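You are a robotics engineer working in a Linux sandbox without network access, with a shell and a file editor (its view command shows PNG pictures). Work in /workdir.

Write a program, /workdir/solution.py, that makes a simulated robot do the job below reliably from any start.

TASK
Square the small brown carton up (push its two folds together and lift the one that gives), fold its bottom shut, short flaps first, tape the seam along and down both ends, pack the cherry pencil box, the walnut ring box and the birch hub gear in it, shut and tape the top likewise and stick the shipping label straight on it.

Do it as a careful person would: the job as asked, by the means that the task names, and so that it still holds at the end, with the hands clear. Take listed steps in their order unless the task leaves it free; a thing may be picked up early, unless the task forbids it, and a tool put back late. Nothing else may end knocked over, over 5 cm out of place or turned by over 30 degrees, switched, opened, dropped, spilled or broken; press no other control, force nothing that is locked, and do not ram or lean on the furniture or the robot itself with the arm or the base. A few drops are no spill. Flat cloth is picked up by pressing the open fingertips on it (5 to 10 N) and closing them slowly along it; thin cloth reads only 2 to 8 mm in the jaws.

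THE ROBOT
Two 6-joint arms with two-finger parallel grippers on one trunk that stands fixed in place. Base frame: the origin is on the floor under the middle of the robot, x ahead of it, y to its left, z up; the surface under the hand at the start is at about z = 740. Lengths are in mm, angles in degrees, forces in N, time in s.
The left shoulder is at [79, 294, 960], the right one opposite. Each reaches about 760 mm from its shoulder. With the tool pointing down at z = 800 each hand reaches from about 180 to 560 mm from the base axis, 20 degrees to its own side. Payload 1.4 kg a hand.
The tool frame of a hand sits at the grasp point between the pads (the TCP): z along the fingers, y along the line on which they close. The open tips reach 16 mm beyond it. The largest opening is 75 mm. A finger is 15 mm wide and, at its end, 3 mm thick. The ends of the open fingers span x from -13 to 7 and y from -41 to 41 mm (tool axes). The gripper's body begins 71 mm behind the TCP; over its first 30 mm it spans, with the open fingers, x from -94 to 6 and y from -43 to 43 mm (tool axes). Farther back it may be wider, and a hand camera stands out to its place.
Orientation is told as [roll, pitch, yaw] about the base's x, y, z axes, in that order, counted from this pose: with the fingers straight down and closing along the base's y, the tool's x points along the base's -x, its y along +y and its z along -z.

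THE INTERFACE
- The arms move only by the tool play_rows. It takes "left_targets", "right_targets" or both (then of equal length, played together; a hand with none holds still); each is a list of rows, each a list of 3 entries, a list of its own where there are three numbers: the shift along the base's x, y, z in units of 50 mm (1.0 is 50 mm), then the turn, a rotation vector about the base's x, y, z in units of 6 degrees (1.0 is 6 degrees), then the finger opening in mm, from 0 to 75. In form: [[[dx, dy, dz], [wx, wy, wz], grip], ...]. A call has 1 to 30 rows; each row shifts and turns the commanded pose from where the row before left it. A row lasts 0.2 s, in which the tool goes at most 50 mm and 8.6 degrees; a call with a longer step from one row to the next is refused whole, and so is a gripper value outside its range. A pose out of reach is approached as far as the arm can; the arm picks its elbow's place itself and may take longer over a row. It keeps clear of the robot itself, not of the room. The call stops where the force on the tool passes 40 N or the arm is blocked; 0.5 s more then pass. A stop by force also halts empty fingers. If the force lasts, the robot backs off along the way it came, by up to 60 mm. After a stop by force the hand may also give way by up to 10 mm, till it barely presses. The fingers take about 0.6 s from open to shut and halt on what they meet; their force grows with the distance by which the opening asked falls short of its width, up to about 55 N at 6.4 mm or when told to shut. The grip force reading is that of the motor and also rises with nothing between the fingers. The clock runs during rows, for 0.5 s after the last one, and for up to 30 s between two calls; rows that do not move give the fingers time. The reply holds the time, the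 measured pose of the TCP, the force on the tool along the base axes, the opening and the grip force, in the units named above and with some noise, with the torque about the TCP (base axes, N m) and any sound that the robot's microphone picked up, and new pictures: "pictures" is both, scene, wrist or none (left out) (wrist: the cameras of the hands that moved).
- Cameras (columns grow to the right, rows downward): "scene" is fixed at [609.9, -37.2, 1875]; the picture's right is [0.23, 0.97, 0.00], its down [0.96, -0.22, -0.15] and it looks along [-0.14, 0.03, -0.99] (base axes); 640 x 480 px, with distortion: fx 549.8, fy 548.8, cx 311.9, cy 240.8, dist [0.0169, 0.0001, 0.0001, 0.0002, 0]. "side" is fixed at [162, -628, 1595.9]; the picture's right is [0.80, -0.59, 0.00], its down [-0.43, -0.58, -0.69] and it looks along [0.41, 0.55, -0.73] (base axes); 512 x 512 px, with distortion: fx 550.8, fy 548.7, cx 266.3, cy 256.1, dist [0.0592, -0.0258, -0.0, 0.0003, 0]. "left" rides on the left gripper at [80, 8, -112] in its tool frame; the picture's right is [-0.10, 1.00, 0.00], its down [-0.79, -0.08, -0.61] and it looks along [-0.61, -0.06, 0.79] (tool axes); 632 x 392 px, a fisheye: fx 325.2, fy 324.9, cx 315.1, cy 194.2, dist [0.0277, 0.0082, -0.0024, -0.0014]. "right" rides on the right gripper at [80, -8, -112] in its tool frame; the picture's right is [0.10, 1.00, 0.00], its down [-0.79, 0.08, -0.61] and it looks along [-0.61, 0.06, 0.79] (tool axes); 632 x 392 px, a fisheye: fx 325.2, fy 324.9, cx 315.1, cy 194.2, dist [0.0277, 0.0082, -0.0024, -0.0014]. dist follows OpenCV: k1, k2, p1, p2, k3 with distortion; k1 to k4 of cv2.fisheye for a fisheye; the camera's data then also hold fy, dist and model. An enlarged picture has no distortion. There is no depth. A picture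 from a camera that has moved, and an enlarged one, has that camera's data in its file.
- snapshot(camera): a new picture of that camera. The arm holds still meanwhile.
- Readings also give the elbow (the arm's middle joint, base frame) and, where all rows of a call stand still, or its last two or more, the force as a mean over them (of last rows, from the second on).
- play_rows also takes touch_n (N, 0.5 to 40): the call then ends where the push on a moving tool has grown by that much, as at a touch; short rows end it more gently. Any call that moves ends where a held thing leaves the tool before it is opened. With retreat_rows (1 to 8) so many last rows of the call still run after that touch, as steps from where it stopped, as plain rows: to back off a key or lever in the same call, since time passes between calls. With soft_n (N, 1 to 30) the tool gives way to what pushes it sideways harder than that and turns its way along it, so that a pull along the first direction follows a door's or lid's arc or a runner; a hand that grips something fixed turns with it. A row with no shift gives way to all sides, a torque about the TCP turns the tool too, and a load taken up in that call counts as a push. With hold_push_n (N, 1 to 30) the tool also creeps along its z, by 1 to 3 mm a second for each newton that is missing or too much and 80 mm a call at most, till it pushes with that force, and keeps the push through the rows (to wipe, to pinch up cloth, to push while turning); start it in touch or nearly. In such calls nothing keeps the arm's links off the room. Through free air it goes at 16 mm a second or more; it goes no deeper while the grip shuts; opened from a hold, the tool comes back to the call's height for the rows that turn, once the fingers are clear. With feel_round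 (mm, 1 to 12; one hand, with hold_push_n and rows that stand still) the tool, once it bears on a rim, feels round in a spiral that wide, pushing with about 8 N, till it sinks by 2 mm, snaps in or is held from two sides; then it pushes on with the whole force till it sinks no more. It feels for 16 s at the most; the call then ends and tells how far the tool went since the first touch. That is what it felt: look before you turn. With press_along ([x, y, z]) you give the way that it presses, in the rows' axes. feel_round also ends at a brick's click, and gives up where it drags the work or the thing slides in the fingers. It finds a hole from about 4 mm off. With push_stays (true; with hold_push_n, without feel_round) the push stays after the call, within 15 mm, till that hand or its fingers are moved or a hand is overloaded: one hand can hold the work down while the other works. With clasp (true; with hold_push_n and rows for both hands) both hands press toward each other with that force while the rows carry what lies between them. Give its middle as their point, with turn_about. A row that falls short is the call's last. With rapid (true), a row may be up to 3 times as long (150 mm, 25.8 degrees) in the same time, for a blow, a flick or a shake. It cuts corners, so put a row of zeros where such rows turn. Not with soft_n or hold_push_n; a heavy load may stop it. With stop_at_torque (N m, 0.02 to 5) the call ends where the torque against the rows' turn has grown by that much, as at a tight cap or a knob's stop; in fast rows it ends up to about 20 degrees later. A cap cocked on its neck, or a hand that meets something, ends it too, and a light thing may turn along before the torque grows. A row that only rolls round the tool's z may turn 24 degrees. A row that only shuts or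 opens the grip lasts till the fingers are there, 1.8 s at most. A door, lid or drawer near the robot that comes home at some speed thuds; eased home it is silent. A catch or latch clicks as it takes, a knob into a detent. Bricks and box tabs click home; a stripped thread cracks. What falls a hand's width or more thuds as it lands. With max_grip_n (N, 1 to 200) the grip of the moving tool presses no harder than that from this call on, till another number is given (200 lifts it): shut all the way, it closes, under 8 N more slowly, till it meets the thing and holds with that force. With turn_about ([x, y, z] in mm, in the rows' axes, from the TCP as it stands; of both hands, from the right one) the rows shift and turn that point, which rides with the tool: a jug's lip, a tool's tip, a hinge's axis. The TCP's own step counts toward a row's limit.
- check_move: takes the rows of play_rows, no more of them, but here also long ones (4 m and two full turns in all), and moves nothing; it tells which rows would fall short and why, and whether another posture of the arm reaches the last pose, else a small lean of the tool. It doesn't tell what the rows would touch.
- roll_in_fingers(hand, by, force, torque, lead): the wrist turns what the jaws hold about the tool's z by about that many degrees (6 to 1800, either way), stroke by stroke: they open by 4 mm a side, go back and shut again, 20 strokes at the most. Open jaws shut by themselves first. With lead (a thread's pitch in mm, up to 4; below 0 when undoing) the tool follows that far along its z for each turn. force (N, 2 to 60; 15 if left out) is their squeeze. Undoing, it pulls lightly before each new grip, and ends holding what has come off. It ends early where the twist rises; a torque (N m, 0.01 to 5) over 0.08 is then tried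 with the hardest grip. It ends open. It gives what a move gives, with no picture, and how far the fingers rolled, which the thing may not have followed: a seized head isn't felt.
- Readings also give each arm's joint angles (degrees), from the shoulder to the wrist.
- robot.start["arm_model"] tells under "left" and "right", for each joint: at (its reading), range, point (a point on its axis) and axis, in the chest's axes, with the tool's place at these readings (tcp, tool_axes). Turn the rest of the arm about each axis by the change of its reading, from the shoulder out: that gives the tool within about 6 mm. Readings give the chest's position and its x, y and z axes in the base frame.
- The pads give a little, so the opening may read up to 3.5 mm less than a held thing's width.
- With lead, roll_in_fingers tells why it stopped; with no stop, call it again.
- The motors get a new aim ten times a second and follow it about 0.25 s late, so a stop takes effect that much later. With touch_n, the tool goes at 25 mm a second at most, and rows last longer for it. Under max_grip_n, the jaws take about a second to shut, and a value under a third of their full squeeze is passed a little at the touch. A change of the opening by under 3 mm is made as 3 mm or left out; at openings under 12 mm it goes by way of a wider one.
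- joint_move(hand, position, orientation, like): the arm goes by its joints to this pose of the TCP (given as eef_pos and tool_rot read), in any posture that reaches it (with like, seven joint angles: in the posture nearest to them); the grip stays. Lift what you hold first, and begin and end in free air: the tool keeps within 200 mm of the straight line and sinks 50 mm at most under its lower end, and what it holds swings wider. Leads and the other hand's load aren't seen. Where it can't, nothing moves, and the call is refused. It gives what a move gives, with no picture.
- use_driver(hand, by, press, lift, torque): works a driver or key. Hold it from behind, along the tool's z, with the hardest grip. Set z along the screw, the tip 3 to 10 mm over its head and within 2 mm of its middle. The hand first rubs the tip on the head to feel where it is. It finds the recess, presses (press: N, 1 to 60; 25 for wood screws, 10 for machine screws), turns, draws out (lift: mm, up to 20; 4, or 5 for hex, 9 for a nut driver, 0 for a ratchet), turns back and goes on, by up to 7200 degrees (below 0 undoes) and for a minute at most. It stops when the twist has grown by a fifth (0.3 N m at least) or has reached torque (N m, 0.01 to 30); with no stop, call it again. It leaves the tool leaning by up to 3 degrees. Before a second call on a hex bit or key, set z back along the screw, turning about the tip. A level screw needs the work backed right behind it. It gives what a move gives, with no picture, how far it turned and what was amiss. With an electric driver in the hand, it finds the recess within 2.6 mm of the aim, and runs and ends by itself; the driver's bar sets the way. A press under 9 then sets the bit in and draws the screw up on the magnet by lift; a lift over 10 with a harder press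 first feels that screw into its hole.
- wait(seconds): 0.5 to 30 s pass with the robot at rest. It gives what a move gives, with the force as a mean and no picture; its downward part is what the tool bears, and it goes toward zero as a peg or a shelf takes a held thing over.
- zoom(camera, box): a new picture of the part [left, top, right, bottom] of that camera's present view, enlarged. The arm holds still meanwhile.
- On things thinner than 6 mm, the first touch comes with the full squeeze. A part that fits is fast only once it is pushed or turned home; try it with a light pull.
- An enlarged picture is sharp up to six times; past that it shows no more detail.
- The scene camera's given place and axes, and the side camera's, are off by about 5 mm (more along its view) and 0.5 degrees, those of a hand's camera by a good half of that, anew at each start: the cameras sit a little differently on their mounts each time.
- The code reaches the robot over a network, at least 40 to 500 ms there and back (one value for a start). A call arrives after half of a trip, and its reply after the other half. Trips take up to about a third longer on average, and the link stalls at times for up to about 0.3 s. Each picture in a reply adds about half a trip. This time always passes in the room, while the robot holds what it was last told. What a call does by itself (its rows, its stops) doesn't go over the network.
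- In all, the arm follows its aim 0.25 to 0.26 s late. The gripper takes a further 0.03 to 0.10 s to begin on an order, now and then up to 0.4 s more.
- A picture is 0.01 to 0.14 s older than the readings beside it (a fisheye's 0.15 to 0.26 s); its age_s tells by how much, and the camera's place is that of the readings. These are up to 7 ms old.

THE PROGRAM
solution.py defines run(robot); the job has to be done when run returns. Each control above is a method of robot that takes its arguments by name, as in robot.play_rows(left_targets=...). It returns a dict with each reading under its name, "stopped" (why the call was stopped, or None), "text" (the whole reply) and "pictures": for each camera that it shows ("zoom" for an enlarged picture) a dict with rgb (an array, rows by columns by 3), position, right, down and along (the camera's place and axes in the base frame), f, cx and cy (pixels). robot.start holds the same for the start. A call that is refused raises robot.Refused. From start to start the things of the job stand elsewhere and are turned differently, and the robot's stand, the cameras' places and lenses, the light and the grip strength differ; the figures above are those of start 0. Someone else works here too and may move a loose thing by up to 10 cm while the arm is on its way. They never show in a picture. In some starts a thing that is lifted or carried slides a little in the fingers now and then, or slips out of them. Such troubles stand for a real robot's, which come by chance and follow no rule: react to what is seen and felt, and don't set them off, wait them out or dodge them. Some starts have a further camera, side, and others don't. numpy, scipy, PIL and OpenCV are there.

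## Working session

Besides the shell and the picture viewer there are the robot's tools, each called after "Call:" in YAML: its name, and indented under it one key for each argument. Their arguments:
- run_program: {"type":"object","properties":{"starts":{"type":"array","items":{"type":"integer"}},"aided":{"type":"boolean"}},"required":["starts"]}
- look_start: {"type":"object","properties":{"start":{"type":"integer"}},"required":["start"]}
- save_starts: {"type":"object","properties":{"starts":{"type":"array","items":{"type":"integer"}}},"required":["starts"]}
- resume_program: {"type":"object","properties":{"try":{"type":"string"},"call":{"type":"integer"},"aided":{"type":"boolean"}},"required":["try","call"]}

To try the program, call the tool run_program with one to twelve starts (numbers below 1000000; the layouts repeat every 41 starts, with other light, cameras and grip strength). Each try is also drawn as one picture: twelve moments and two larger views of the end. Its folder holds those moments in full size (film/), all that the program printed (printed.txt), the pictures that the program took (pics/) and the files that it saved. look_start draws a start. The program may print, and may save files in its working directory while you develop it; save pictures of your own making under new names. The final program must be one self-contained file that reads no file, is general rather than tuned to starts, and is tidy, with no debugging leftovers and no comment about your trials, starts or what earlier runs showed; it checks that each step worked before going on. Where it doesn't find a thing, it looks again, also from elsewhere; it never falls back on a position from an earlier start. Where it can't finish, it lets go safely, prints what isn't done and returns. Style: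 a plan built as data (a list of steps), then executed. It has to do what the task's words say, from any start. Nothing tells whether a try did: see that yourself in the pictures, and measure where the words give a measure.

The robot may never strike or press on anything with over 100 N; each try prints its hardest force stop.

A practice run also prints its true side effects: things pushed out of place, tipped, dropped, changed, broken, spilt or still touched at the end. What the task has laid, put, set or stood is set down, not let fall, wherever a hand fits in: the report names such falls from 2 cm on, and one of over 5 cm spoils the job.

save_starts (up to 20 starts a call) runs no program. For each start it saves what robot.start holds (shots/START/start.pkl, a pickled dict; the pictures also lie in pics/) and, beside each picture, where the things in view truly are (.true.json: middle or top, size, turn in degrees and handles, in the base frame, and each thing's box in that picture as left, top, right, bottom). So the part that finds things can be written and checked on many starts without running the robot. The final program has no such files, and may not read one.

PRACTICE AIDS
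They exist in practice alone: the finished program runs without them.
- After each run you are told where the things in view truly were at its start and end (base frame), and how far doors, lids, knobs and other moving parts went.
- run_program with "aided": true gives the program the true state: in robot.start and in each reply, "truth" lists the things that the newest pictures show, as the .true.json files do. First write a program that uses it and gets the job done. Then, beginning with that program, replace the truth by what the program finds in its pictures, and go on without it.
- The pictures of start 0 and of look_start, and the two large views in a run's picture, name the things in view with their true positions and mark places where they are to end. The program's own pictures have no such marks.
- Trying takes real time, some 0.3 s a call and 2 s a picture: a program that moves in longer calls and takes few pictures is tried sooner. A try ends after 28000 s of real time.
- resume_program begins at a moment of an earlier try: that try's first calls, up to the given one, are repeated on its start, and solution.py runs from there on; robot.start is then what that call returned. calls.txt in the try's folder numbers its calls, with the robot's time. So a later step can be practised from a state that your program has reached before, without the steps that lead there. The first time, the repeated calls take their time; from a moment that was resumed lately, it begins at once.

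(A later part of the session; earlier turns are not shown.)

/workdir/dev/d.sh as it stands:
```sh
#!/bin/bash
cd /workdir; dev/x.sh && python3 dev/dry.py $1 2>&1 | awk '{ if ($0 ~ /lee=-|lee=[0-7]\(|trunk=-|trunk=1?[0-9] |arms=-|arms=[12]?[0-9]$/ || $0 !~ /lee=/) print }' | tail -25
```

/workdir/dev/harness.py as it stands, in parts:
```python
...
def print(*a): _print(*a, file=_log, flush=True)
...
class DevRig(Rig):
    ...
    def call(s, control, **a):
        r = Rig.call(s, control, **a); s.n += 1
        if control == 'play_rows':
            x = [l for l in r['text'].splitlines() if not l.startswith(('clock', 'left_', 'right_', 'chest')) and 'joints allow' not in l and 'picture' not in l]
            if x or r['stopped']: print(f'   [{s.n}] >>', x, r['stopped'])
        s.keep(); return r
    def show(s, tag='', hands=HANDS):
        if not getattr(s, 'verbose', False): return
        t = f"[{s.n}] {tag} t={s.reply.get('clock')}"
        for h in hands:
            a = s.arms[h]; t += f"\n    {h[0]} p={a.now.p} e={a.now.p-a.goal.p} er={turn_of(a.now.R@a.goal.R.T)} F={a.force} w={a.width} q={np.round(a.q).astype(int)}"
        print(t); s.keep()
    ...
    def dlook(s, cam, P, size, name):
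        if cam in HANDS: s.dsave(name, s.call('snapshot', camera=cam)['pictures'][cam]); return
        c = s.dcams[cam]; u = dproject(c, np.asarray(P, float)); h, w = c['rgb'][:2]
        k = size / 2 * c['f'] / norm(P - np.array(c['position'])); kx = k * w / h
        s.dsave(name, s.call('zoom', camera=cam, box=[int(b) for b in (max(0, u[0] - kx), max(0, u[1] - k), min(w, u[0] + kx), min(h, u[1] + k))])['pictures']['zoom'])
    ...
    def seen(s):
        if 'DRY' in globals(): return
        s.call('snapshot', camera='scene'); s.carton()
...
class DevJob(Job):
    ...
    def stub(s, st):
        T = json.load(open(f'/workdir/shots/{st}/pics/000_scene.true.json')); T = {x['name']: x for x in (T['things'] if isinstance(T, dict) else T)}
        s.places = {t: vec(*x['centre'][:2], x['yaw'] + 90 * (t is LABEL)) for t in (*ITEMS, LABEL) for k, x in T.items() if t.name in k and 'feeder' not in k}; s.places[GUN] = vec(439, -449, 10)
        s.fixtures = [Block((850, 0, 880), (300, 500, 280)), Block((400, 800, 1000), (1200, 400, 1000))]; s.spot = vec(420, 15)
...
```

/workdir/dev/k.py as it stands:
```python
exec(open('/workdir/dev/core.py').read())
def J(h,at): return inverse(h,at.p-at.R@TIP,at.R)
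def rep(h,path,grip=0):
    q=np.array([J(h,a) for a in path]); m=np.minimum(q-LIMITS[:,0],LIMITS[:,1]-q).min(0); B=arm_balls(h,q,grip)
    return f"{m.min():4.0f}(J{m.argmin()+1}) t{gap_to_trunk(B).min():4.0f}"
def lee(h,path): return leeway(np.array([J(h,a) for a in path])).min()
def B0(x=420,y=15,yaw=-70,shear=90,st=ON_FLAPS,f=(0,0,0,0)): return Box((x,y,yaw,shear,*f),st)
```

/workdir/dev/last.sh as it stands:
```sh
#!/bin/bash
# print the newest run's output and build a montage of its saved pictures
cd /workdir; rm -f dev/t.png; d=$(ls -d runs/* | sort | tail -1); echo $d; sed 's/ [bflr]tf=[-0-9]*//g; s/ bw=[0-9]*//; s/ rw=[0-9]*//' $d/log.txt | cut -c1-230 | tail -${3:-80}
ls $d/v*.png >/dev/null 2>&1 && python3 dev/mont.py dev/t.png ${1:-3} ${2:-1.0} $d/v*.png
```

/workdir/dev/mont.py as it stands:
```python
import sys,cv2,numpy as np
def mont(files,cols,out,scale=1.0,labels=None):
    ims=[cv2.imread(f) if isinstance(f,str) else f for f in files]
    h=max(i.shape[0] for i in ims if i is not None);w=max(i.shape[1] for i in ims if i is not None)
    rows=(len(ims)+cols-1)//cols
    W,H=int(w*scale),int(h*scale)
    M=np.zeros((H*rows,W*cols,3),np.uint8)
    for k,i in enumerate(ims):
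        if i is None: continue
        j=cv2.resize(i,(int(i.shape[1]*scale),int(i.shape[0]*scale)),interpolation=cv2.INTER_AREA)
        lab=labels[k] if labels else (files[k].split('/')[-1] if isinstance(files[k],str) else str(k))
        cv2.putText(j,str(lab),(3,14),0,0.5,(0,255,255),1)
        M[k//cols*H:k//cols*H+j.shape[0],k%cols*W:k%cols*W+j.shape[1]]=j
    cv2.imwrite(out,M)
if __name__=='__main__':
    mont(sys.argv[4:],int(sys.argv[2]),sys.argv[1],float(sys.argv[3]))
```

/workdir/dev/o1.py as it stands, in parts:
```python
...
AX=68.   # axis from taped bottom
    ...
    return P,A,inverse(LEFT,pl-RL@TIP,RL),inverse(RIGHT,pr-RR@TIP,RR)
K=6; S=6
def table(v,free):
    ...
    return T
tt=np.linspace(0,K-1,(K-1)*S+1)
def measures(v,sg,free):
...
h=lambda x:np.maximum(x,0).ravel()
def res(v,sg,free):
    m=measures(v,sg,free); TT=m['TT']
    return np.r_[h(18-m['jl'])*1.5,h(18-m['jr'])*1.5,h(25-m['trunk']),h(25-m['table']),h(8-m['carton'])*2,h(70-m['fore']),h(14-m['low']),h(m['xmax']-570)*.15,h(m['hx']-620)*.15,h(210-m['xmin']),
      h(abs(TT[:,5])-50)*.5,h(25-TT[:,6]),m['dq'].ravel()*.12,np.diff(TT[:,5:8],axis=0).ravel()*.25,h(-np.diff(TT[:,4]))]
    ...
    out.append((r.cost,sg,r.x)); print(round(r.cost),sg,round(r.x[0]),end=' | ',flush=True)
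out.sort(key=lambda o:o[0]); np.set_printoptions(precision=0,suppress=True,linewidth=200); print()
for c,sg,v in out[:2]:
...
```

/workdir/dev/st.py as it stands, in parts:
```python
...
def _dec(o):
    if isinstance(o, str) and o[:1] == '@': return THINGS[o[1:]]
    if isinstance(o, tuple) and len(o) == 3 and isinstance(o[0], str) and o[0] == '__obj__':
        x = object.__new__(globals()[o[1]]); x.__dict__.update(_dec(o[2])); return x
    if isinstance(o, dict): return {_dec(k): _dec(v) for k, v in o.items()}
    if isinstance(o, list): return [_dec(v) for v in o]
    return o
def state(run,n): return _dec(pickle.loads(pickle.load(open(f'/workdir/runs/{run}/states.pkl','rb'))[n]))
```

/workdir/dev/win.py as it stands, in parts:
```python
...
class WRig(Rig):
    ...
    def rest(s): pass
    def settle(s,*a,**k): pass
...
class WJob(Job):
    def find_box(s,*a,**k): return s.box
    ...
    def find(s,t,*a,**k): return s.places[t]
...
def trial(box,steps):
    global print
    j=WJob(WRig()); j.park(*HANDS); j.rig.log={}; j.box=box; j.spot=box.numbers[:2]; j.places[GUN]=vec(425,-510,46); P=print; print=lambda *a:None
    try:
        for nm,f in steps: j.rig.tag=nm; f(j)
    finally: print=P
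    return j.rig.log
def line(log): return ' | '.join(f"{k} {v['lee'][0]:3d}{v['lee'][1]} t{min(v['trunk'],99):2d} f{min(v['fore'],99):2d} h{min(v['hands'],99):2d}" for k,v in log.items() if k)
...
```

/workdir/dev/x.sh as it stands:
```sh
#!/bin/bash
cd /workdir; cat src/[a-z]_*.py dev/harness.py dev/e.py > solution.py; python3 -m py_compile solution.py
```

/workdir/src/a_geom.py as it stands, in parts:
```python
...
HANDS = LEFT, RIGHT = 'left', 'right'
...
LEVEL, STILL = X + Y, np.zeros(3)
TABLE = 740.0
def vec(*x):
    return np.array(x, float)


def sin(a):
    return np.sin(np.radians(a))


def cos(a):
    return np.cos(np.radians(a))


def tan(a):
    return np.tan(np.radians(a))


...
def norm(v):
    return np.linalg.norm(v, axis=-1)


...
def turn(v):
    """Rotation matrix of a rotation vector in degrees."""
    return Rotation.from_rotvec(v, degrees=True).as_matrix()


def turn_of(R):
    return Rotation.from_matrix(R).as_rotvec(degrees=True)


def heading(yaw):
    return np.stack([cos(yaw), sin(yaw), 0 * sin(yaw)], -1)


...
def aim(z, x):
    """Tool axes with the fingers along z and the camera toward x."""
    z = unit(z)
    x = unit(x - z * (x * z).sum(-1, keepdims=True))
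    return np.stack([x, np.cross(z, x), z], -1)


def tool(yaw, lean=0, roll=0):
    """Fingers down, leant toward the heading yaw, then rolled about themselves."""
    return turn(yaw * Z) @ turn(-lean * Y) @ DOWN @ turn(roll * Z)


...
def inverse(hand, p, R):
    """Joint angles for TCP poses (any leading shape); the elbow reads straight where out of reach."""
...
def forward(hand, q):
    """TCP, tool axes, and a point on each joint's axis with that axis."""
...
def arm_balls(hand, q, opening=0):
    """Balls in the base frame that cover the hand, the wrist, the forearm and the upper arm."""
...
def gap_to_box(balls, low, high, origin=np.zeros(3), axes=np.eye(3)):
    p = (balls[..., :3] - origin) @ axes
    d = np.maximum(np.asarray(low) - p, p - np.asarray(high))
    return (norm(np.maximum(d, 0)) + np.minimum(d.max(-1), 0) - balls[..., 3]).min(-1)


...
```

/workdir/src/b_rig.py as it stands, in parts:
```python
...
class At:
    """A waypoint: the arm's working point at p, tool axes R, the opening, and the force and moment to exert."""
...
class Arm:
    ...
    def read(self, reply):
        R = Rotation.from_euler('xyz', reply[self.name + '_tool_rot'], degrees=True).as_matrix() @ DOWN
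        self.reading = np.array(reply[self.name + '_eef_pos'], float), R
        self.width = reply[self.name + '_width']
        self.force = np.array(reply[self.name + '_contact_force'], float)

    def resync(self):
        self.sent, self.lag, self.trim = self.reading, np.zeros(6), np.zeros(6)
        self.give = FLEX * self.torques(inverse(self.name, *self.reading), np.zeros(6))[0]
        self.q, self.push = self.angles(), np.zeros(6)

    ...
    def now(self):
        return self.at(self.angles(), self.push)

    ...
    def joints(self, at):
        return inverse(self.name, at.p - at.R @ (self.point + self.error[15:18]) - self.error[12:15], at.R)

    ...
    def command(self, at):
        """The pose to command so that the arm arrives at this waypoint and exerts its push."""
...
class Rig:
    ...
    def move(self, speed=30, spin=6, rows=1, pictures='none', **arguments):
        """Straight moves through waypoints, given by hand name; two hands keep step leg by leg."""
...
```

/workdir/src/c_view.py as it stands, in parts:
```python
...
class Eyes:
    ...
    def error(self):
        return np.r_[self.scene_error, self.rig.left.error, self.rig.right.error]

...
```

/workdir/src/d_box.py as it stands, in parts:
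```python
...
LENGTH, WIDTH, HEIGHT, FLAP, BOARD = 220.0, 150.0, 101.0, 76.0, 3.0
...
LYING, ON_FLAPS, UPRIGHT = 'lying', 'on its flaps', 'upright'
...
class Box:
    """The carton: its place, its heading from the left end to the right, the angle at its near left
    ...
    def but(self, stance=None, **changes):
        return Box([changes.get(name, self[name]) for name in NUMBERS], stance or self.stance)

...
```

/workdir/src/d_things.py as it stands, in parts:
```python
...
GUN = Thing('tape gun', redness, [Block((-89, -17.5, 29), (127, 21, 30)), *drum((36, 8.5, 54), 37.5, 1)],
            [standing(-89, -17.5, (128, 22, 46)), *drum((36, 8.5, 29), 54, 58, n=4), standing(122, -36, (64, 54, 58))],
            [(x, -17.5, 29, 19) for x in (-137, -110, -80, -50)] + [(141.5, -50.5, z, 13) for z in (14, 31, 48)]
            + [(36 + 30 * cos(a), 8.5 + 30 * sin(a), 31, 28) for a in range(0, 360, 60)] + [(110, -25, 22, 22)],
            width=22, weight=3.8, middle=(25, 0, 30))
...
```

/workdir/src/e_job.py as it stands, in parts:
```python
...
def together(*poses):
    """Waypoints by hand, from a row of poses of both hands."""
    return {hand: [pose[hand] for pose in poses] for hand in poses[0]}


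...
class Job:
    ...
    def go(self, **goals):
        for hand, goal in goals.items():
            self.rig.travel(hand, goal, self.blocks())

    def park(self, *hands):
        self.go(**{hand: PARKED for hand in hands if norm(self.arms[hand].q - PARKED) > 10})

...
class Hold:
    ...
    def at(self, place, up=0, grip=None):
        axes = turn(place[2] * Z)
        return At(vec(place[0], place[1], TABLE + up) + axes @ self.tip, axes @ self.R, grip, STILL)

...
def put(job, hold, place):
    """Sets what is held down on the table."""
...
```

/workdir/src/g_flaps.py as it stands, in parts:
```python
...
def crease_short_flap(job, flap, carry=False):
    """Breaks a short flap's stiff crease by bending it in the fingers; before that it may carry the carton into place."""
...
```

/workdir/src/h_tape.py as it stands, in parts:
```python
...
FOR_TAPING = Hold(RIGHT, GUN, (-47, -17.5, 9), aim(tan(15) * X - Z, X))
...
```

```bash
cd /workdir; python3 - <<'EOF'
s=open('dev/o1.py').read()
s=s[:s.index('K=6; S=6')]+'''
K=7; S=4
def table(v,free=0):
    T=np.zeros((K,9)); T[1:-1]=v[1:].reshape(K-2,9); T[1,:5]=(440,-47,920-AX+22,-37,0); T[-2,2]=740+AX+22; T[-2,4]=180
    T[0]=T[1]; T[-1]=T[-2]; T[0,2]-=22; T[-1,2]-=22
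    return T
'''+s[s.index('tt=np.lin'):s.index('def res(')]+'''
XM=float(sys.argv[3])
def res(v,sg,free):
    m=measures(v,sg,free); TT=m['TT']
    return np.r_[h(20-m['jl'])*1.5,h(20-m['jr'])*1.5,h(30-m['trunk']),h(25-m['table']),h(10-m['carton'])*2,h(70-m['fore']),h(18-m['low']),h(m['xmax']-XM)*.2,h(m['hx']-XM-25)*.2,h(210-m['xmin']),
      h(abs(TT[:,5])-40)*.5,h(28-TT[:,6]),m['dq'].ravel()*.08,np.diff(TT[:,5:8],axis=0).ravel()*.25,h(-np.diff(TT[:,4])),h(-70-TT[-1,3])*.3,h(-110-TT[:,1])*.3,h(TT[:,1]-30)*.3]
out=[]
for it in range(int(sys.argv[2])):
    T=np.array([[440,-47,852,-37,0,21,26,44,-107],[462,-104,922,-53,43,9,28,40,-99],[492,-94,991,-77,80,-6,33,33,-74],[509,-17,916,-88,128,-17,37,21,-56],[475,-8,842,-87,180,-22,38,14,-57]],float)
    T+=rng.normal(size=T.shape)*(15,25,25,6,8,6,3,5,25)*(it>0)
    r=optimize.least_squares(res,np.r_[9+rng.normal()*12*(it>0),T.ravel()],args=(-1,0),max_nfev=60,x_scale=10)
    out.append((r.cost,-1,r.x)); print(round(r.cost),round(r.x[0]),end=' | ',flush=True)
free=0
'''+s[s.index('out.sort'):].replace('out[:2]','out[:1]')
open('dev/o2.py','w').write(s)
EOF
export OMP_NUM_THREADS=1; (timeout 500 python3 dev/o2.py 3 6 560 > dev/o1a.txt &  timeout 500 python3 dev/o2.py 4 6 520 > dev/o1b.txt; wait); cat dev/o1a.txt dev/o1b.txt
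```

```text
52 0 | 53 0 | 56 0 | 55 0 | 52 0 | 52 0 | 
52 -1 psi 0
[[ 440.  -47.  852.  -37.    0.   25.   27.   68.  -85.]
 [ 440.  -47.  874.  -37.    0.   25.   27.   68.  -85.]
 [ 455. -105.  938.  -53.   40.   11.   29.   64.  -84.]
 [ 489.  -74. 1013.  -73.   75.   -5.   33.   60.  -69.]
 [ 502.   11.  959.  -85.  115.  -19.   37.   54.  -58.]
 [ 424.   30.  830.  -82.  180.  -26.   37.   48.  -60.]
 [ 424.   30.  808.  -82.  180.  -26.   37.   48.  -60.]]
{'jl': [125.0, 74.0, 20.0, 22.0, 20.0, 20.0], 'jr': [140.0, 65.0, 40.0, 55.0, 20.0, 107.0], 'trunk': [41.0, 63.0], 'table': [25.0, 52.0], 'carton': [26.0, 10.0], 'fore': 283.0, 'low': 16.0} 577.0 591.0
451 0 | 450 0 | 448 0 | 453 0 | 449 0 | 449 0 | 
448 -1 psi 0
[[ 440.  -47.  852.  -37.    0.   26.   24.   72.  -93.]
 [ 440.  -47.  874.  -37.    0.   26.   24.   72.  -93.]
 [ 383.  -39. 1053.  -58.   68.   11.   37.   69.  -74.]
 [ 442.   13. 1095.  -72.   86.   -6.   40.   67.  -60.]
 [ 471.   30.  998.  -82.  121.  -19.   43.   61.  -57.]
 [ 385.   30.  830.  -81.  180.  -26.   43.   52.  -59.]
 [ 385.   30.  808.  -81.  180.  -26.   43.   52.  -59.]]
{'jl': [125.0, 71.0, 20.0, 40.0, 20.0, 20.0], 'jr': [147.0, 68.0, 31.0, 41.0, 19.0, 100.0], 'trunk': [41.0, 61.0], 'table': [25.0, 42.0], 'carton': [25.0, 9.0], 'fore': 286.0, 'low': 16.0} 577.0 572.0
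```

```bash
cd /workdir; cat > src/i_turn.py <<'EOF'

# ----------------------------------------------------------------------------- turning the carton over

AXIS = 68.0                                             # from the taped bottom to the line about which the carton turns
ROLL_OVER = ((430, -70, 250, -56, 50), (462, -30, 310, -73, 80), (480, 15, 245, -83, 118), (410, 15, 90, -80, 180))


def clasping(x, y, height, yaw, roll, out=0, force=0):
    """Two left fingertips on the left end, which turn the carton, and the shut right ones as a pivot on the right end."""
    middle, u, w = vec(x, y, TABLE + height), heading(yaw), heading(yaw + 90)
    lean, toward, tilt = (np.interp(roll, (0, 50, 80, 118, 180), angles) for angles in
                          ((25, 11, -5, -19, -26), (28, 32, 36, 40, 40), (66, 66, 63, 57, 50)))
    down = turn(-roll * u) @ -Z
    return {LEFT: At(middle - (LENGTH / 2 + BOARD + 7.5 * abs(sin(lean)) + out) * u, aim(u + tan(lean) * down, down), 70, force * u),
            RIGHT: At(middle + (LENGTH / 2 + BOARD + 3 + out) * u, aim(sin(tilt) * w - cos(tilt) * Z - tan(toward) * u, 0.3 * u - w),
                      0, -force * u)}


def turn_over(job):
    """Clasps the carton by its ends and rolls it over in the air, so that it stands on its taped bottom."""
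    def standing_there(up=0, **options):
        return clasping(*job.box.middle[:2], FLAP + HEIGHT + BOARD - AXIS + up, job.box.yaw, 0, **options)

    def set_down_there(up=0, **options):
        return clasping(x, y, AXIS + up, yaw, 180, **options)

    x, y, _, yaw, _ = ROLL_OVER[-1]
    job.go(**standing_there(30, out=45))
    job.find_box(*HANDS, shear=2)
    job.move(10, **standing_there(out=15))
    job.rig.settle(*HANDS)
    job.move(5, **standing_there())
    job.move(rows=5, **standing_there(force=12)); job.rig.show('clasp'); job.rig.seen()
    job.move(6, **standing_there(25, force=12)); job.rig.show('up'); job.rig.seen()
    for pose in ROLL_OVER:
        job.move(12, 4, **clasping(*pose, force=12)); job.rig.show('roll'); job.rig.seen()
    job.move(5, **set_down_there(-3, force=12)); job.rig.show('down'); job.rig.seen()
    job.move(rows=5, **set_down_there())
    job.move(10, **together(set_down_there(5, out=20), set_down_there(40, out=45)))
    job.box = Box((x, y, yaw, 90, 0, 0, 0, 0), UPRIGHT)
    job.find_box(*HANDS, free=HANDS, shear=3)
EOF
cat > dev/o3.py <<'EOF'
exec(open('/workdir/dev/win.py').read())
def carry(j): 
    j.spot=vec(432,-55); crease_short_flap(j,RIGHT,True)
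for x,y,yaw in [(440,-47,-37),(410,-50,-39),(410,-80,-45),(455,-35,-32),(450,-80,-48),(410,-40,-32),(430,-55,-48)]:
    print(x,y,yaw,line(trial(B0(x,y,yaw,f=(90,90,90,90)),[('turn',turn_over),('',lambda j:j.park(LEFT)),('carry',carry)])))
# carton and table clearance on the way
rows=np.array([(440,-47,137,-37,0),*ROLL_OVER],float); C8=np.array(list(itertools.product((-113,113),(-78,78),(AXIS,AXIS-180))),float)
for t in np.arange(0,4.01,.33333):
    r=[np.interp(t,range(5),c) for c in rows.T]; P=clasping(*r); u=heading(r[3]); A=turn(-r[4]*u)@np.c_[u,heading(r[3]+90),Z]; m=vec(r[0],r[1],740+r[2]); C=m+C8@A.T; o=''
    for h in HANDS:
        B=arm_balls(h,J(h,P[h]),P[h].grip); o+=f' {h[0]} q{J(h,P[h]).round()} cart {gap_to_box(B[4:],(-113,-78,AXIS-180),(113,78,AXIS),m,A):.0f} tab {(B[:,2]-B[:,3]).min()-740:.0f}'
    print(f'{t:.1f} low {C[:,2].min()-740:.0f} x {C[:,0].min():.0f}..{C[:,0].max():.0f}',o)
EOF
python3 dev/o3.py
```

```text
440 -47 -37 turn   9l6 t 7 f99 h99 | carry  28r4 t57 f99 h99
410 -50 -39 turn   9l3 t-12 f99 h99 | carry  28r4 t57 f99 h99
410 -80 -45 turn   9l6 t 7 f99 h99 | carry  28r4 t57 f99 h99
455 -35 -32 turn -10r3 t 6 f99 h99 | carry  28r4 t57 f99 h99
450 -80 -48 turn   9l6 t58 f99 h99 | carry  28r4 t57 f99 h99
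410 -40 -32 turn   9l6 t-26 f99 h99 | carry  28r4 t57 f99 h99
430 -55 -48 turn   9l6 t39 f99 h99 | carry  28r4 t57 f99 h99
0.0 low 25 x 303..577  l q[ 48.   3. 154. -41. 100.   5.] cart 26 tab 95 r q[  3.  47.  79.  30.  23. -31.] cart 6 tab 94
0.3 low 45 x 281..584  l q[ 36.  -3. 154. -41.  78.  13.] cart 27 tab 119 r q[  1.  38.  88.  25.  24. -21.] cart 7 tab 133
0.7 low 76 x 264..585  l q[ 27.  -3. 151. -43.  60.  27.] cart 29 tab 148 r q[ -2.  29.  94.  22.  25. -12.] cart 9 tab 172
1.0 low 118 x 254..578  l q[ 21.   0. 147. -48.  47.  44.] cart 30 tab 185 r q[-4. 20. 99. 20. 27. -4.] cart 10 tab 211
1.3 low 146 x 267..580  l q[ 15.   5. 143. -54.  38.  57.] cart 31 tab 207 r q[ -2.  16. 101.  16.  31.   6.] cart 11 tab 235
1.7 low 178 x 286..578  l q[ 10.  10. 138. -58.  32.  70.] cart 31 tab 233 r q[ -1.  13. 103.  13.  35.  14.] cart 12 tab 258
2.0 low 214 x 311..572  l q[  6.  12. 133. -57.  28.  82.] cart 32 tab 249 r q[  1.   9. 103.  12.  41.  21.] cart 13 tab 280
2.3 low 207 x 329..564  l q[  3.  17. 133. -59.  27.  92.] cart 33 tab 227 r q[  4.   9. 107.   7.  44.  24.] cart 14 tab 263
2.7 low 173 x 327..579  l q[  1.  21. 131. -53.  25.  97.] cart 34 tab 198 r q[  6.  10. 111.   1.  48.  28.] cart 15 tab 245
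3.0 low 144 x 332..590  l q[ -2.  23. 127. -37.  24.  96.] cart 34 tab 174 r q[  9.  11. 115.  -4.  52.  31.] cart 16 tab 227
3.3 low 91 x 310..575  l q[ -2.  24. 133. -28.  26. 101.] cart 34 tab 123 r q[ 10.  13. 123. -12.  51.  28.] cart 15 tab 179
3.7 low 51 x 305..547  l q[ -2.  28. 135. -18.  27. 105.] cart 34 tab 82 r q[ 10.  18. 131. -21.  51.  25.] cart 15 tab 131
4.0 low 22 x 314..506  l q[ -2.  36. 134.  -6.  27. 109.] cart 33 tab 47 r q[ 11.  24. 136. -31.  51.  23.] cart 14 tab 83
```

```bash
cd /workdir; sed -i 's/((25, 11, -5, -19, -26), (28, 32, 36, 40, 40), (66, 66, 63, 57, 50))/((40, 13, -5, -19, -26), (28, 32, 36, 40, 40), (60, 64, 63, 57, 50))/; s/standing_there(30, out=45)/standing_there(40, out=32)/; s/set_down_there(5, out=20), set_down_there(40, out=45)/set_down_there(3, out=15), set_down_there(10, out=40)/; s/(410, 15, 90, -80, 180)/(415, 15, 90, -82, 180)/' src/i_turn.py; python3 dev/o3.py | cut -c1-150 | sed -n '1,10p;20p'
```

```text
440 -47 -37 turn  14l6 t32 f99 h99 | carry  28r4 t57 f99 h99
410 -50 -39 turn  14l6 t13 f99 h99 | carry  28r4 t57 f99 h99
410 -80 -45 turn  14l6 t30 f99 h99 | carry  28r4 t57 f99 h99
455 -35 -32 turn  -9r3 t32 f99 h99 | carry  28r4 t57 f99 h99
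450 -80 -48 turn  14l6 t58 f99 h99 | carry  28r4 t57 f99 h99
410 -40 -32 turn  14l6 t 2 f99 h99 | carry  28r4 t57 f99 h99
430 -55 -48 turn  14l6 t56 f99 h99 | carry  28r4 t57 f99 h99
0.0 low 25 x 303..577  l q[ 47.   1. 139. -10.  97.   6.] cart 15 tab 135 r q[  4.  48.  73.  40.  28. -38.] cart 5 tab 106
0.3 low 45 x 281..584  l q[ 35.  -4. 144. -19.  75.  10.] cart 23 tab 147 r q[  2.  39.  83.  34.  27. -28.] cart 6 tab 142
0.7 low 76 x 264..585  l q[ 26.  -4. 145. -29.  56.  22.] cart 27 tab 163 r q[ -1.  30.  91.  28.  27. -18.] cart 8 tab 178
4.0 low 22 x 322..508  l q[ -2.  38. 129.   1.  27. 104.] cart 33 tab 47 r q[ 11.  24. 137. -33.  52.  25.] cart 14 tab 83
```

```bash
cd /workdir
cat > dev/e.py <<'EOF'
def exp(robot):
    j = DevJob(robot,('063_start22',236)); b=j.rig; j.sk=False; b.verbose=True
    j.box=j.box.but(left=90,right=90,near=90,far=90)
    put(j,FOR_TAPING,(425,-465,34)); j.find(GUN,RIGHT); j.park(RIGHT); j.find_box(shear=3); print('GUNDOWN',b.n)
    j.sk=True; turn_over(j); print('TURNED',b.n); b.dlook('side',j.box.at(),400,'all')
EOF
dev/d.sh
```

```text
turn_over:1419 l n=5 lee=26(J3) trunk=15 table=112 dq=3 | r n=5 lee=28(J5) trunk=75 table=82 dq=3 | arms=268
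turn_over:1421 l n=4 lee=27(J3) trunk=17 table=112 dq=1 | r n=4 lee=28(J5) trunk=74 table=82 dq=1 | arms=238
```

Call:
resume_program:
  try: "063_start22"
  call: 236
  aided: true

```text
start 22: the program ran to its end; ended at 452 s after 29 calls; force stops 0; side effects: none; picture: runs/064_start22/film.png
truly, at the start (base frame, mm): small brown carton middle [445.0, 52.0, 742.0], turned -90.0 degrees; cherry pencil box middle [417.0, 385.0, 757.0], turned -13.0 degrees; small brown carton inside top [400.0, 52.0, 818.0], turned -90.0 degrees; walnut ring box middle [461.0, 268.0, 760.0], turned 17.0 degrees; birch hub gear middle [591.0, 228.0, 754.0], turned -50.0 degrees; shipping label middle [590.0, -333.0, 815.0], turned -90.0 degrees; small brown carton back bottom flap middle [356.0, -98.0, 751.0], turned to 0.0 degrees (shut 90.0, open 0.0); small brown carton right bottom flap middle [360.0, -133.0, 744.0], turned to -0.0 degrees (shut 90.0, open 0.0); small brown carton front bottom flap middle [356.0, 52.0, 742.0], turned to 0.0 degrees (shut 90.0, open 0.0); small brown carton back wall middle [445.0, -98.0, 751.0], turned to 178.0 degrees (shut 90.0, open 0.0); small brown carton left bottom flap middle [360.0, 87.0, 748.0], turned to 0.0 degrees (shut 90.0, open 0.0); small brown carton right wall middle [445.0, -133.0, 744.0], turned to 2.0 degrees (shut 90.0, open 0.0); small brown carton left wall middle [445.0, 87.0, 748.0], turned to 2.0 degrees (shut 90.0, open 0.0); small brown carton back top flap middle [534.0, -98.0, 751.0], turned to 0.0 degrees (shut 90.0, open 0.0); small brown carton right top flap middle [530.0, -133.0, 744.0], turned to -0.0 degrees (shut 90.0, open 0.0); small brown carton front top flap middle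 [534.0, 52.0, 742.0], turned to 0.0 degrees (shut 90.0, open 0.0)
truly, at the end (base frame, mm): small brown carton middle [394.0, -105.0, 866.0], turned -33.0 degrees; cherry pencil box middle [417.0, 385.0, 757.0], turned -13.0 degrees; small brown carton inside top [435.0, -41.0, 911.0], turned -33.0 degrees; walnut ring box middle [461.0, 268.0, 760.0], turned 17.0 degrees; birch hub gear middle [591.0, 228.0, 754.0], turned -50.0 degrees; shipping label middle [590.0, -333.0, 815.0], turned -90.0 degrees; small brown carton right wall middle [532.0, -102.0, 866.0], turned to 87.6 degrees (shut 90.0, open 0.0); small brown carton left wall middle [344.0, 18.0, 866.0], turned to 87.6 degrees (shut 90.0, open 0.0); small brown carton right bottom flap middle [501.0, -81.0, 913.0], turned to 89.9 degrees (shut 90.0, open 0.0); small brown carton left bottom flap middle [375.0, -4.0, 913.0], turned to 89.9 degrees (shut 90.0, open 0.0); small brown carton right top flap middle [532.0, -102.0, 782.0], turned to 0.9 degrees (shut 90.0, open 0.0); small brown carton left top flap middle [343.0, 18.0, 782.0], turned to -1.0 degrees (shut 90.0, open 0.0); small brown carton front bottom flap middle [415.0, -73.0, 917.0], turned to 90.2 degrees (shut 90.0, open 0.0); small brown carton back bottom flap middle [461.0, -11.0, 917.0], turned to 90.2 degrees (shut 90.0, open 0.0); small brown carton back wall middle [482.0, 21.0, 866.0], turned to 92.4 degrees (shut 90.0, open 0.0); small brown carton front top flap middle [394.0, -105.0, 778.0], turned to 0.4 degrees (shut 90.0, open 0.0)
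truly, parts that move: small brown carton back bottom flap turns from 90 (shut) to 0 (open) degrees: 0 at the start, 0 to 90.3 on the way, 90.2 at the end; small brown carton right bottom flap turns from 90 (shut) to 0 (open) degrees: -0 at the start, -0 to 90 on the way, 89.9 at the end; small brown carton front bottom flap turns from 90 (shut) to 0 (open) degrees: 0 at the start, 0 to 90.3 on the way, 90.2 at the end; small brown carton back wall turns from 90 (shut) to 0 (open) degrees: 178 at the start, 92.4 to 178 on the way, 92.4 at the end; small brown carton left bottom flap turns from 90 (shut) to 0 (open) degrees: 0 at the start, 0 to 90 on the way, 89.9 at the end; small brown carton right wall turns from 90 (shut) to 0 (open) degrees: 2 at the start, 2 to 87.6 on the way, 87.6 at the end; small brown carton left wall turns from 90 (shut) to 0 (open) degrees: 2 at the start, 2 to 87.6 on the way, 87.6 at the end; small brown carton back top flap turns from 90 (shut) to 0 (open) degrees: 0 at the start, 0 to 0 on the way, 0 at the end
```

```bash
cd /workdir; dev/last.sh 3 0.7 70
```

```text
runs/064_start22
[245] tape gun True [ 423.6 -465.8   34.2] d=[-1.4 -0.8  0.2] cnt=[[43, 42], [93, 87]] |s|=0.6 true [428.0, -465.0, 769.0] 33.0
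[248] fit True [440.5 -39.5 -35.5  87.5  90.   89.9  89.9  89.9] d=[10.3  4.8  4.4 -0.1] cnt=[[266, 237]] |s|=0.3 err [-3.6  0.2  0.5] -0.5 tips [-0.1  0.   0. ] [ 0.  0. -0.]
    C [397.0, -100.0, 866.0] yaw -35.0 tilt 90 bbf=90 fbf=90 lbf=90 rbf=90 lw=88
GUNDOWN 248
[254] fit True [440.3 -39.5 -35.5  87.4  90.   89.8  90.2  89.3] d=[-0.2  0.  -0.  -0. ] cnt=[[264, 235], [45, 41], [56, 44]] |s|=1.3 err [-3.8  0.2  0.5] -0.5 tips [ 0.1  0.  -0.2] [ 1.2 -0.1  1.5]
    C [397.0, -100.0, 866.0] yaw -35.0 tilt 90 bbf=90 fbf=90 lbf=90 rbf=90 lw=88
[263] clasp t=449.1
    l p=[345.4  32.2 850.6] e=[ 0.9  3.2 -1.4] er=[0.6 0.2 0.5] F=[-12.1   9.7   0.7] w=69.8 q=[ 51   2 145 -16 102  10]
    r p=[ 535.7 -106.4  852.7] e=[1.  0.6 0.7] er=[ 0.2  0.1 -0.2] F=[10.3 -6.2 -0.3] w=0.0 q=[  6  52  72  36  28 -36]
    C [394.0, -104.0, 866.0] yaw -32.0 tilt 90 bbf=90 fbf=90 lbf=90 rbf=90 lw=88
   [265] >> ['stops so far: 1', 'stopped in row 5 (left hand): the arm was blocked (hand on something outside); the commanded pose is now the measured one'] stopped in row 5 (left hand): the arm was blocked (hand on something outs
over(j); print('TURNED',b.n); b.dlook('side',j.box.at(),400,'all')
               ~~~~~~~~~^^^
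  File "solution.py", line 1423, in turn_over
    job.move(6, **standing_there(25, force=12)); job.rig.show('up'); job.rig.seen()
    ~~~~~~~~^^^^^^^^^^^^^^^^^^^^^^^^^^^^^^^^^^^
  File "solution.py", line 378, in move
    return self.play(paths, pictures, **arguments)
           ~~~~~~~~~^^^^^^^^^^^^^^^^^^^^^^^^^^^^^^
  File "solution.py", line 405, in play
    raise Fault(f"the move was cut short: {reply['stopped'] or 'out of reach'}")
<run_path>.Fault: the move was cut short: stopped in row 5 (left hand): the arm was blocked (hand on something outside); the commanded pose is now the measured one
```

```bash
cd /workdir; cat dev/st.py; tail -4 runs/064_start22/calls.txt | cut -c1-900; cat > dev/tmp.py <<'EOF'
exec(open('/workdir/dev/st.py').read())
for n in (263,264,265):
    d=state('064_start22',n)
    for h,a in d['arms'].items(): print(n,h,a.sent[0]-a.reading[0],norm(a.sent[0]-a.reading[0]).round(),turn_of(a.sent[1]@a.reading[1].T),a.force,inverse(h,*a.sent)-inverse(h,*a.reading), a.now.p)
EOF
python3 dev/tmp.py; grep -l "blocked" runs/*/log.txt runs/*/printed.txt 2>/dev/null
```

```text
exec(open('/workdir/dev/k.py').read())
THINGS = {t.name: t for t in (*ITEMS, LABEL, GUN)}
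def _dec(o):
    if isinstance(o, str) and o[:1] == '@': return THINGS[o[1:]]
    if isinstance(o, tuple) and len(o) == 3 and isinstance(o[0], str) and o[0] == '__obj__':
        x = object.__new__(globals()[o[1]]); x.__dict__.update(_dec(o[2])); return x
    if isinstance(o, dict): return {_dec(k): _dec(v) for k, v in o.items()}
    if isinstance(o, list): return [_dec(v) for v in o]
    return o
def state(run,n): return _dec(pickle.loads(pickle.load(open(f'/workdir/runs/{run}/states.pkl','rb'))[n]))
262 447.4 s play_rows
263 449.1 s play_rows
264 449.4 s snapshot
265 451.8 s play_rows
263 left [ 42.1 -32.7  66.2] 85.0 [-12.4 -10.5   3. ] [-12.1   9.7   0.7] [ -0.9   0.1  -4.1 -12.1   2.    0.8] [345.4  32.2 850.6]
263 right [-56.6  42.4  19.3] 73.0 [ 5.3 13.1  5.3] [10.3 -6.2 -0.3] [ 4.6 -1.1  1.4  8.8 -7.3  3.3] [ 535.7 -106.4  852.7]
264 left [ 42.1 -32.7  66.2] 85.0 [-12.4 -10.5   3. ] [-12.1   9.7   0.7] [ -0.9   0.1  -4.1 -12.1   2.    0.8] [345.4  32.2 850.6]
264 right [-56.6  42.4  19.3] 73.0 [ 5.3 13.1  5.3] [10.3 -6.2 -0.3] [ 4.6 -1.1  1.4  8.8 -7.3  3.3] [ 535.7 -106.4  852.7]
265 left [ 37.2 -37.6  87.6] 102.0 [-14.3 -12.    1.1] [-0.9  0.3  0.1] [ -0.4  -2.5  -4.5 -11.7   0.7   0. ] [341.2  30.4 870.3]
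265 right [-59.9  45.9  32.9] 82.0 [ 6.1 13.4  5.3] [ 0.5 -0.5 -0.6] [ 4.8 -2.5  1.1 10.3 -8.   3.7] [ 539.4 -112.4  867.5]
runs/014_start22/log.txt
runs/053_start22/log.txt
runs/054_start22/log.txt
runs/064_start22/log.txt
```

```bash
cd /workdir; grep -B3 "blocked" runs/053_start22/log.txt runs/054_start22/log.txt | cut -c1-200 | head -20; cat > dev/tmp.py <<'EOF'
exec(open('/workdir/dev/st.py').read())
d=state('064_start22',263); A=d['arms']
rows=np.array([(440,-47,137,-37,0),*ROLL_OVER],float)
for t in np.arange(0,4.01,.5):
    r=[np.interp(t,range(5),c) for c in rows.T]; P=clasping(*r,force=10); o=''
    for h in HANDS:
        a=A[h]; a.q=a.joints(P[h]); a.lag*=0; p,R=a.command(P[h]); p0=forward(h,a.q-a.error[:6]-a.give)[0]; o+=f' {h[0]} {norm(p-p0):.0f}'
    print(t,o)
EOF
python3 dev/tmp.py
```

```text
runs/053_start22/log.txt-   [204] >> ['heard: rip'] None
runs/053_start22/log.txt-   [217] >> ['heard: snap, rip'] None
runs/053_start22/log.txt:   [223] >> ['stops so far: 1', 'stopped in row 3 (right hand): the arm was blocked; the commanded pose is now the measured one'] stopped in row 3 (right hand): the arm was bl
--
runs/053_start22/log.txt-           ~~~~~~~~~^^^^^^^^^^^^^^^^^^^^^^^^^^^^^^
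runs/053_start22/log.txt-  File "solution.py", line 379, in play
runs/053_start22/log.txt-    raise Fault(f"the move was cut short: {reply['stopped'] or 'out of reach'}")
runs/053_start22/log.txt:<run_path>.Fault: the move was cut short: stopped in row 3 (right hand): the arm was blocked; the commanded pose is now the measured one
--
runs/054_start22/log.txt-   [254] >> ['heard: rip'] None
runs/054_start22/log.txt-   [283] >> ['heard: snap, rip'] None
runs/054_start22/log.txt:   [291] >> ['stops so far: 1', 'stopped in row 3 (right hand): the arm was blocked; the commanded pose is now the measured one'] stopped in row 3 (right hand): the arm was bl
--
runs/054_start22/log.txt-           ~~~~~~~~~^^^^^^^^^^^^^^^^^^^^^^^^^^^^^^
runs/054_start22/log.txt-  File "solution.py", line 379, in play
runs/054_start22/log.txt-    raise Fault(f"the move was cut short: {reply['stopped'] or 'out of reach'}")
runs/054_start22/log.txt:<run_path>.Fault: the move was cut short: stopped in row 3 (right hand): the arm was blocked; the commanded pose is now the measured one
0.0  l 70 r 58
0.5  l 50 r 56
1.0  l 22 r 53
1.5  l 10 r 53
2.0  l 10 r 52
2.5  l 15 r 51
3.0  l 20 r 50
3.5  l 18 r 47
4.0  l 17 r 44
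```

```bash
cd /workdir; cat > dev/tmp.py <<'EOF'
exec(open('/workdir/dev/st.py').read())
for run,ns in (('053_start22',range(219,224)),('054_start22',range(287,292)),('063_start22',range(190,232,2))):
  o=[]
  for n in ns:
    try: d=state(run,n)
    except KeyError: continue
    o.append([int(norm(a.sent[0]-a.reading[0])) for a in d['arms'].values()])
  print(run,o)
EOF
python3 dev/tmp.py; sed -i 's/force=12/force=9/g; s/((40, 13, -5/((35, 13, -5/' src/i_turn.py
cat > dev/e.py <<'EOF'
def exp(robot):
    j = DevJob(robot,('064_start22',248)); b=j.rig; j.sk=False; b.verbose=True
    j.sk=True; turn_over(j); print('TURNED',b.n); b.dlook('side',j.box.at(),400,'all')
EOF
dev/d.sh
```

```text
053_start22 [[126, 6], [126, 6], [126, 69], [126, 69], [139, 121]]
054_start22 [[126, 63], [126, 63], [126, 63], [126, 63], [138, 130]]
063_start22 [[120, 54], [120, 53], [120, 55], [120, 66], [120, 63], [120, 52], [120, 10], [120, 36], [6, 36], [12, 35], [122, 35], [122, 12], [121, 34], [121, 12], [122, 33], [122, 33], [123, 32], [123, 30], [123, 39], [123, 47], [123, 53]]
turn_over:1419 l n=5 lee=23(J3) trunk=3 table=99 dq=3 | r n=5 lee=27(J5) trunk=77 table=81 dq=3 | arms=267
turn_over:1421 l n=4 lee=23(J3) trunk=6 table=99 dq=1 | r n=4 lee=27(J5) trunk=76 table=81 dq=2 | arms=239
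turn_over:1422 l n=5 lee=26(J3) trunk=15 table=99 dq=0 | r n=5 lee=27(J5) trunk=76 table=81 dq=0 | arms=239
turn_over:1423 l n=5 lee=26(J3) trunk=16 table=104 dq=2 | r n=5 lee=27(J5) trunk=75 table=86 dq=1 | arms=239
```

Call:
resume_program:
  try: "064_start22"
  call: 248
  aided: true

```text
start 22: the program ran to its end; ended at 452 s after 17 calls; force stops 0; side effects: none; picture: runs/065_start22/film.png
truly, at the start (base frame, mm): small brown carton middle [445.0, 52.0, 742.0], turned -90.0 degrees; cherry pencil box middle [417.0, 385.0, 757.0], turned -13.0 degrees; small brown carton inside top [400.0, 52.0, 818.0], turned -90.0 degrees; walnut ring box middle [461.0, 268.0, 760.0], turned 17.0 degrees; birch hub gear middle [591.0, 228.0, 754.0], turned -50.0 degrees; shipping label middle [590.0, -333.0, 815.0], turned -90.0 degrees; small brown carton back bottom flap middle [356.0, -98.0, 751.0], turned to 0.0 degrees (shut 90.0, open 0.0); small brown carton right bottom flap middle [360.0, -133.0, 744.0], turned to -0.0 degrees (shut 90.0, open 0.0); small brown carton front bottom flap middle [356.0, 52.0, 742.0], turned to 0.0 degrees (shut 90.0, open 0.0); small brown carton back wall middle [445.0, -98.0, 751.0], turned to 178.0 degrees (shut 90.0, open 0.0); small brown carton left bottom flap middle [360.0, 87.0, 748.0], turned to 0.0 degrees (shut 90.0, open 0.0); small brown carton right wall middle [445.0, -133.0, 744.0], turned to 2.0 degrees (shut 90.0, open 0.0); small brown carton left wall middle [445.0, 87.0, 748.0], turned to 2.0 degrees (shut 90.0, open 0.0); small brown carton back top flap middle [534.0, -98.0, 751.0], turned to 0.0 degrees (shut 90.0, open 0.0); small brown carton right top flap middle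 [530.0, -133.0, 744.0], turned to -0.0 degrees (shut 90.0, open 0.0); small brown carton front top flap middle [534.0, 52.0, 742.0], turned to 0.0 degrees (shut 90.0, open 0.0)
truly, at the end (base frame, mm): small brown carton middle [392.0, -105.0, 866.0], turned -32.0 degrees; cherry pencil box middle [417.0, 385.0, 757.0], turned -13.0 degrees; small brown carton inside top [433.0, -40.0, 911.0], turned -32.0 degrees; walnut ring box middle [461.0, 268.0, 760.0], turned 17.0 degrees; birch hub gear middle [591.0, 228.0, 754.0], turned -50.0 degrees; shipping label middle [590.0, -333.0, 815.0], turned -90.0 degrees; small brown carton right wall middle [531.0, -101.0, 866.0], turned to 87.6 degrees (shut 90.0, open 0.0); small brown carton left wall middle [342.0, 18.0, 866.0], turned to 87.6 degrees (shut 90.0, open 0.0); small brown carton right bottom flap middle [499.0, -80.0, 913.0], turned to 89.9 degrees (shut 90.0, open 0.0); small brown carton left bottom flap middle [373.0, -3.0, 913.0], turned to 89.9 degrees (shut 90.0, open 0.0); small brown carton right top flap middle [530.0, -101.0, 782.0], turned to 0.9 degrees (shut 90.0, open 0.0); small brown carton left top flap middle [341.0, 19.0, 782.0], turned to -1.0 degrees (shut 90.0, open 0.0); small brown carton front bottom flap middle [413.0, -73.0, 917.0], turned to 90.2 degrees (shut 90.0, open 0.0); small brown carton back bottom flap middle [459.0, -11.0, 917.0], turned to 90.2 degrees (shut 90.0, open 0.0); small brown carton back wall middle [480.0, 22.0, 866.0], turned to 92.4 degrees (shut 90.0, open 0.0); small brown carton front top flap middle [392.0, -105.0, 778.0], turned to 0.4 degrees (shut 90.0, open 0.0)
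truly, parts that move: small brown carton back bottom flap turns from 90 (shut) to 0 (open) degrees: 0 at the start, 0 to 90.3 on the way, 90.2 at the end; small brown carton right bottom flap turns from 90 (shut) to 0 (open) degrees: -0 at the start, -0 to 90 on the way, 89.9 at the end; small brown carton front bottom flap turns from 90 (shut) to 0 (open) degrees: 0 at the start, 0 to 90.2 on the way, 90.2 at the end; small brown carton back wall turns from 90 (shut) to 0 (open) degrees: 178 at the start, 92.4 to 178 on the way, 92.4 at the end; small brown carton left bottom flap turns from 90 (shut) to 0 (open) degrees: 0 at the start, 0 to 90 on the way, 89.9 at the end; small brown carton right wall turns from 90 (shut) to 0 (open) degrees: 2 at the start, 2 to 87.6 on the way, 87.6 at the end; small brown carton left wall turns from 90 (shut) to 0 (open) degrees: 2 at the start, 2 to 87.6 on the way, 87.6 at the end; small brown carton back top flap turns from 90 (shut) to 0 (open) degrees: 0 at the start, 0 to 1 on the way, 1 at the end
```

```bash
cd /workdir; dev/last.sh 3 0.6 70
```

```text
runs/065_start22
[254] fit True [440.2 -39.4 -35.6  87.4  90.   89.8  90.1  89. ] d=[-0.3  0.1 -0.1 -0.1] cnt=[[265, 236], [43, 38], [56, 48]] |s|=1.8 err [-4.1  0.5  0.5] -0.6 tips [-0.4 -0.9 -0.3] [ 1.3 -0.2  2. ]
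    C [397.0, -100.0, 866.0] yaw -35.0 tilt 90 bbf=90 fbf=90 lbf=90 rbf=90 lw=88
[263] clasp t=449.0
    l p=[346.2  30.2 851.6] e=[ 1.5  1.4 -0.4] er=[ 0.3 -0.   0.4] F=[-9.7  7.5  0.8] w=69.8 q=[ 51   2 150 -26 103   9]
    r p=[ 537.1 -106.1  853.2] e=[2.5 0.7 1.2] er=[ 0.1 -0.4 -0.1] F=[13.  -5.4 -2.2] w=0.0 q=[  6  52  72  36  28 -36]
    C [395.0, -104.0, 866.0] yaw -32.0 tilt 90 bbf=90 fbf=90 lbf=90 rbf=90 lw=88
   [265] >> ['stops so far: 1', 'stopped in row 5 (left hand): the arm was blocked (hand on something outside); the commanded pose is now the measured one'] stopped in row 5 (left hand): the arm was blocked (hand on something outs
n_over(j); print('TURNED',b.n); b.dlook('side',j.box.at(),400,'all')
               ~~~~~~~~~^^^
  File "solution.py", line 1423, in turn_over
    job.move(6, **standing_there(25, force=9)); job.rig.show('up'); job.rig.seen()
    ~~~~~~~~^^^^^^^^^^^^^^^^^^^^^^^^^^^^^^^^^^
  File "solution.py", line 378, in move
    return self.play(paths, pictures, **arguments)
           ~~~~~~~~~^^^^^^^^^^^^^^^^^^^^^^^^^^^^^^
  File "solution.py", line 405, in play
    raise Fault(f"the move was cut short: {reply['stopped'] or 'out of reach'}")
<run_path>.Fault: the move was cut short: stopped in row 5 (left hand): the arm was blocked (hand on something outside); the commanded pose is now the measured one
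```

```bash
cd /workdir; cat > dev/tmp.py <<'EOF'
exec(open('/workdir/dev/st.py').read())
for run,lo,hi in (('065_start22',255,266),('053_start22',215,224),('054_start22',284,292),('056_start22',1,72),('060_start22',72,156),('063_start22',186,236)):
  S=pickle.load(open(f'/workdir/runs/{run}/states.pkl','rb')); prev=None; o=[]
  for n in range(lo,hi):
    if n not in S: continue
    d=_dec(pickle.loads(S[n]))['arms']
    if prev:
      for h,a in d.items():
        mv=norm(a.sent[0]-prev[h].sent[0]); off=norm(a.sent[0]-a.reading[0]); o0=norm(prev[h].sent[0]-prev[h].reading[0])
        if mv>0.01 and max(off,o0)>58: o.append(f'{n}{h[0]}:{o0:.0f}>{off:.0f} r{norm(turn_of(a.sent[1]@a.reading[1].T)):.0f} cmd{mv:.0f} got{norm(a.reading[0]-prev[h].reading[0]):.0f}')
    prev=d
  print(run,' | '.join(o))
EOF
python3 dev/tmp.py
```

```text
065_start22 263l:9>59 r11 cmd55 got4 | 265l:59>80 r14 cmd42 got18 | 265r:58>63 r11 cmd32 got18
053_start22 221r:7>69 r12 cmd66 got3 | 223r:69>121 r24 cmd52 got3
054_start22 287r:8>63 r12 cmd60 got3 | 291r:63>131 r25 cmd67 got3
056_start22 29r:7>78 r14 cmd91 got17 | 30r:78>105 r20 cmd30 got2 | 31r:105>125 r23 cmd60 got24 | 32r:125>19 r4 cmd79 got161
060_start22 138r:42>74 r15 cmd37 got2 | 146r:74>77 r15 cmd5 got0 | 152l:49>121 r23 cmd82 got9 | 152r:75>28 r5 cmd61 got3
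063_start22 195r:56>67 r11 cmd60 got39 | 198r:66>64 r11 cmd50 got8 | 199r:64>53 r10 cmd18 got29 | 206l:121>7 r1 cmd129 got11 | 209l:12>123 r25 cmd121 got10 | 232l:123>8 r2 cmd126 got11 | 235r:55>88 r33 cmd688 got630
```

```bash
cd /workdir; cat > dev/e.py <<'EOF'
def exp(robot):
    j = DevJob(robot); b=j.rig; j.stub(22); R=tool(0)
    P=vec(330,-260,741)
    def raw(rows):
        r=b.call('play_rows',right_targets=[[list(np.array(d)/50),[0,0,0],0.] for d in rows],pictures='none'); return r
    j.move(right=At(P+40*Z,R,0))
    for F,d,mode in [(f,d,m) for f in (10,14,18,24) for d,m in ((0,'s'),(0.5,'w'),(3,'w'),(8,'w'))]:
        j.move(8,right=At(P,R,0,STILL)); 
        try: j.move(rows=3,right=At(push=-F*Z))
        except Fault: pass
        b.rest(); off=norm(j.right.sent[0]-j.right.reading[0]); t0=b.reply['clock']
        r=raw([(0,d*(1 if (k+1)//2%2 else -1),0) for k in range(12)])
        print(F,d,'off',round(off),'F',j.right.force,(r['stopped'] or '')[:45],round(r['clock']-t0,1))
        if r['stopped']: j.right.resync()
        j.move(rows=3,right=At(P+15*Z,R,0,STILL))
    j.move(right=At(P+100*Z))
EOF
dev/x.sh; sed -i "s/if x or r\['stopped'\]: print(f'   \[{s.n}\] >>', x, r\['stopped'\])/if x or r['stopped']: print(f'   [{s.n}] >>', str(x)[:170])/" dev/harness.py; dev/x.sh
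```

```text
(no output)
```

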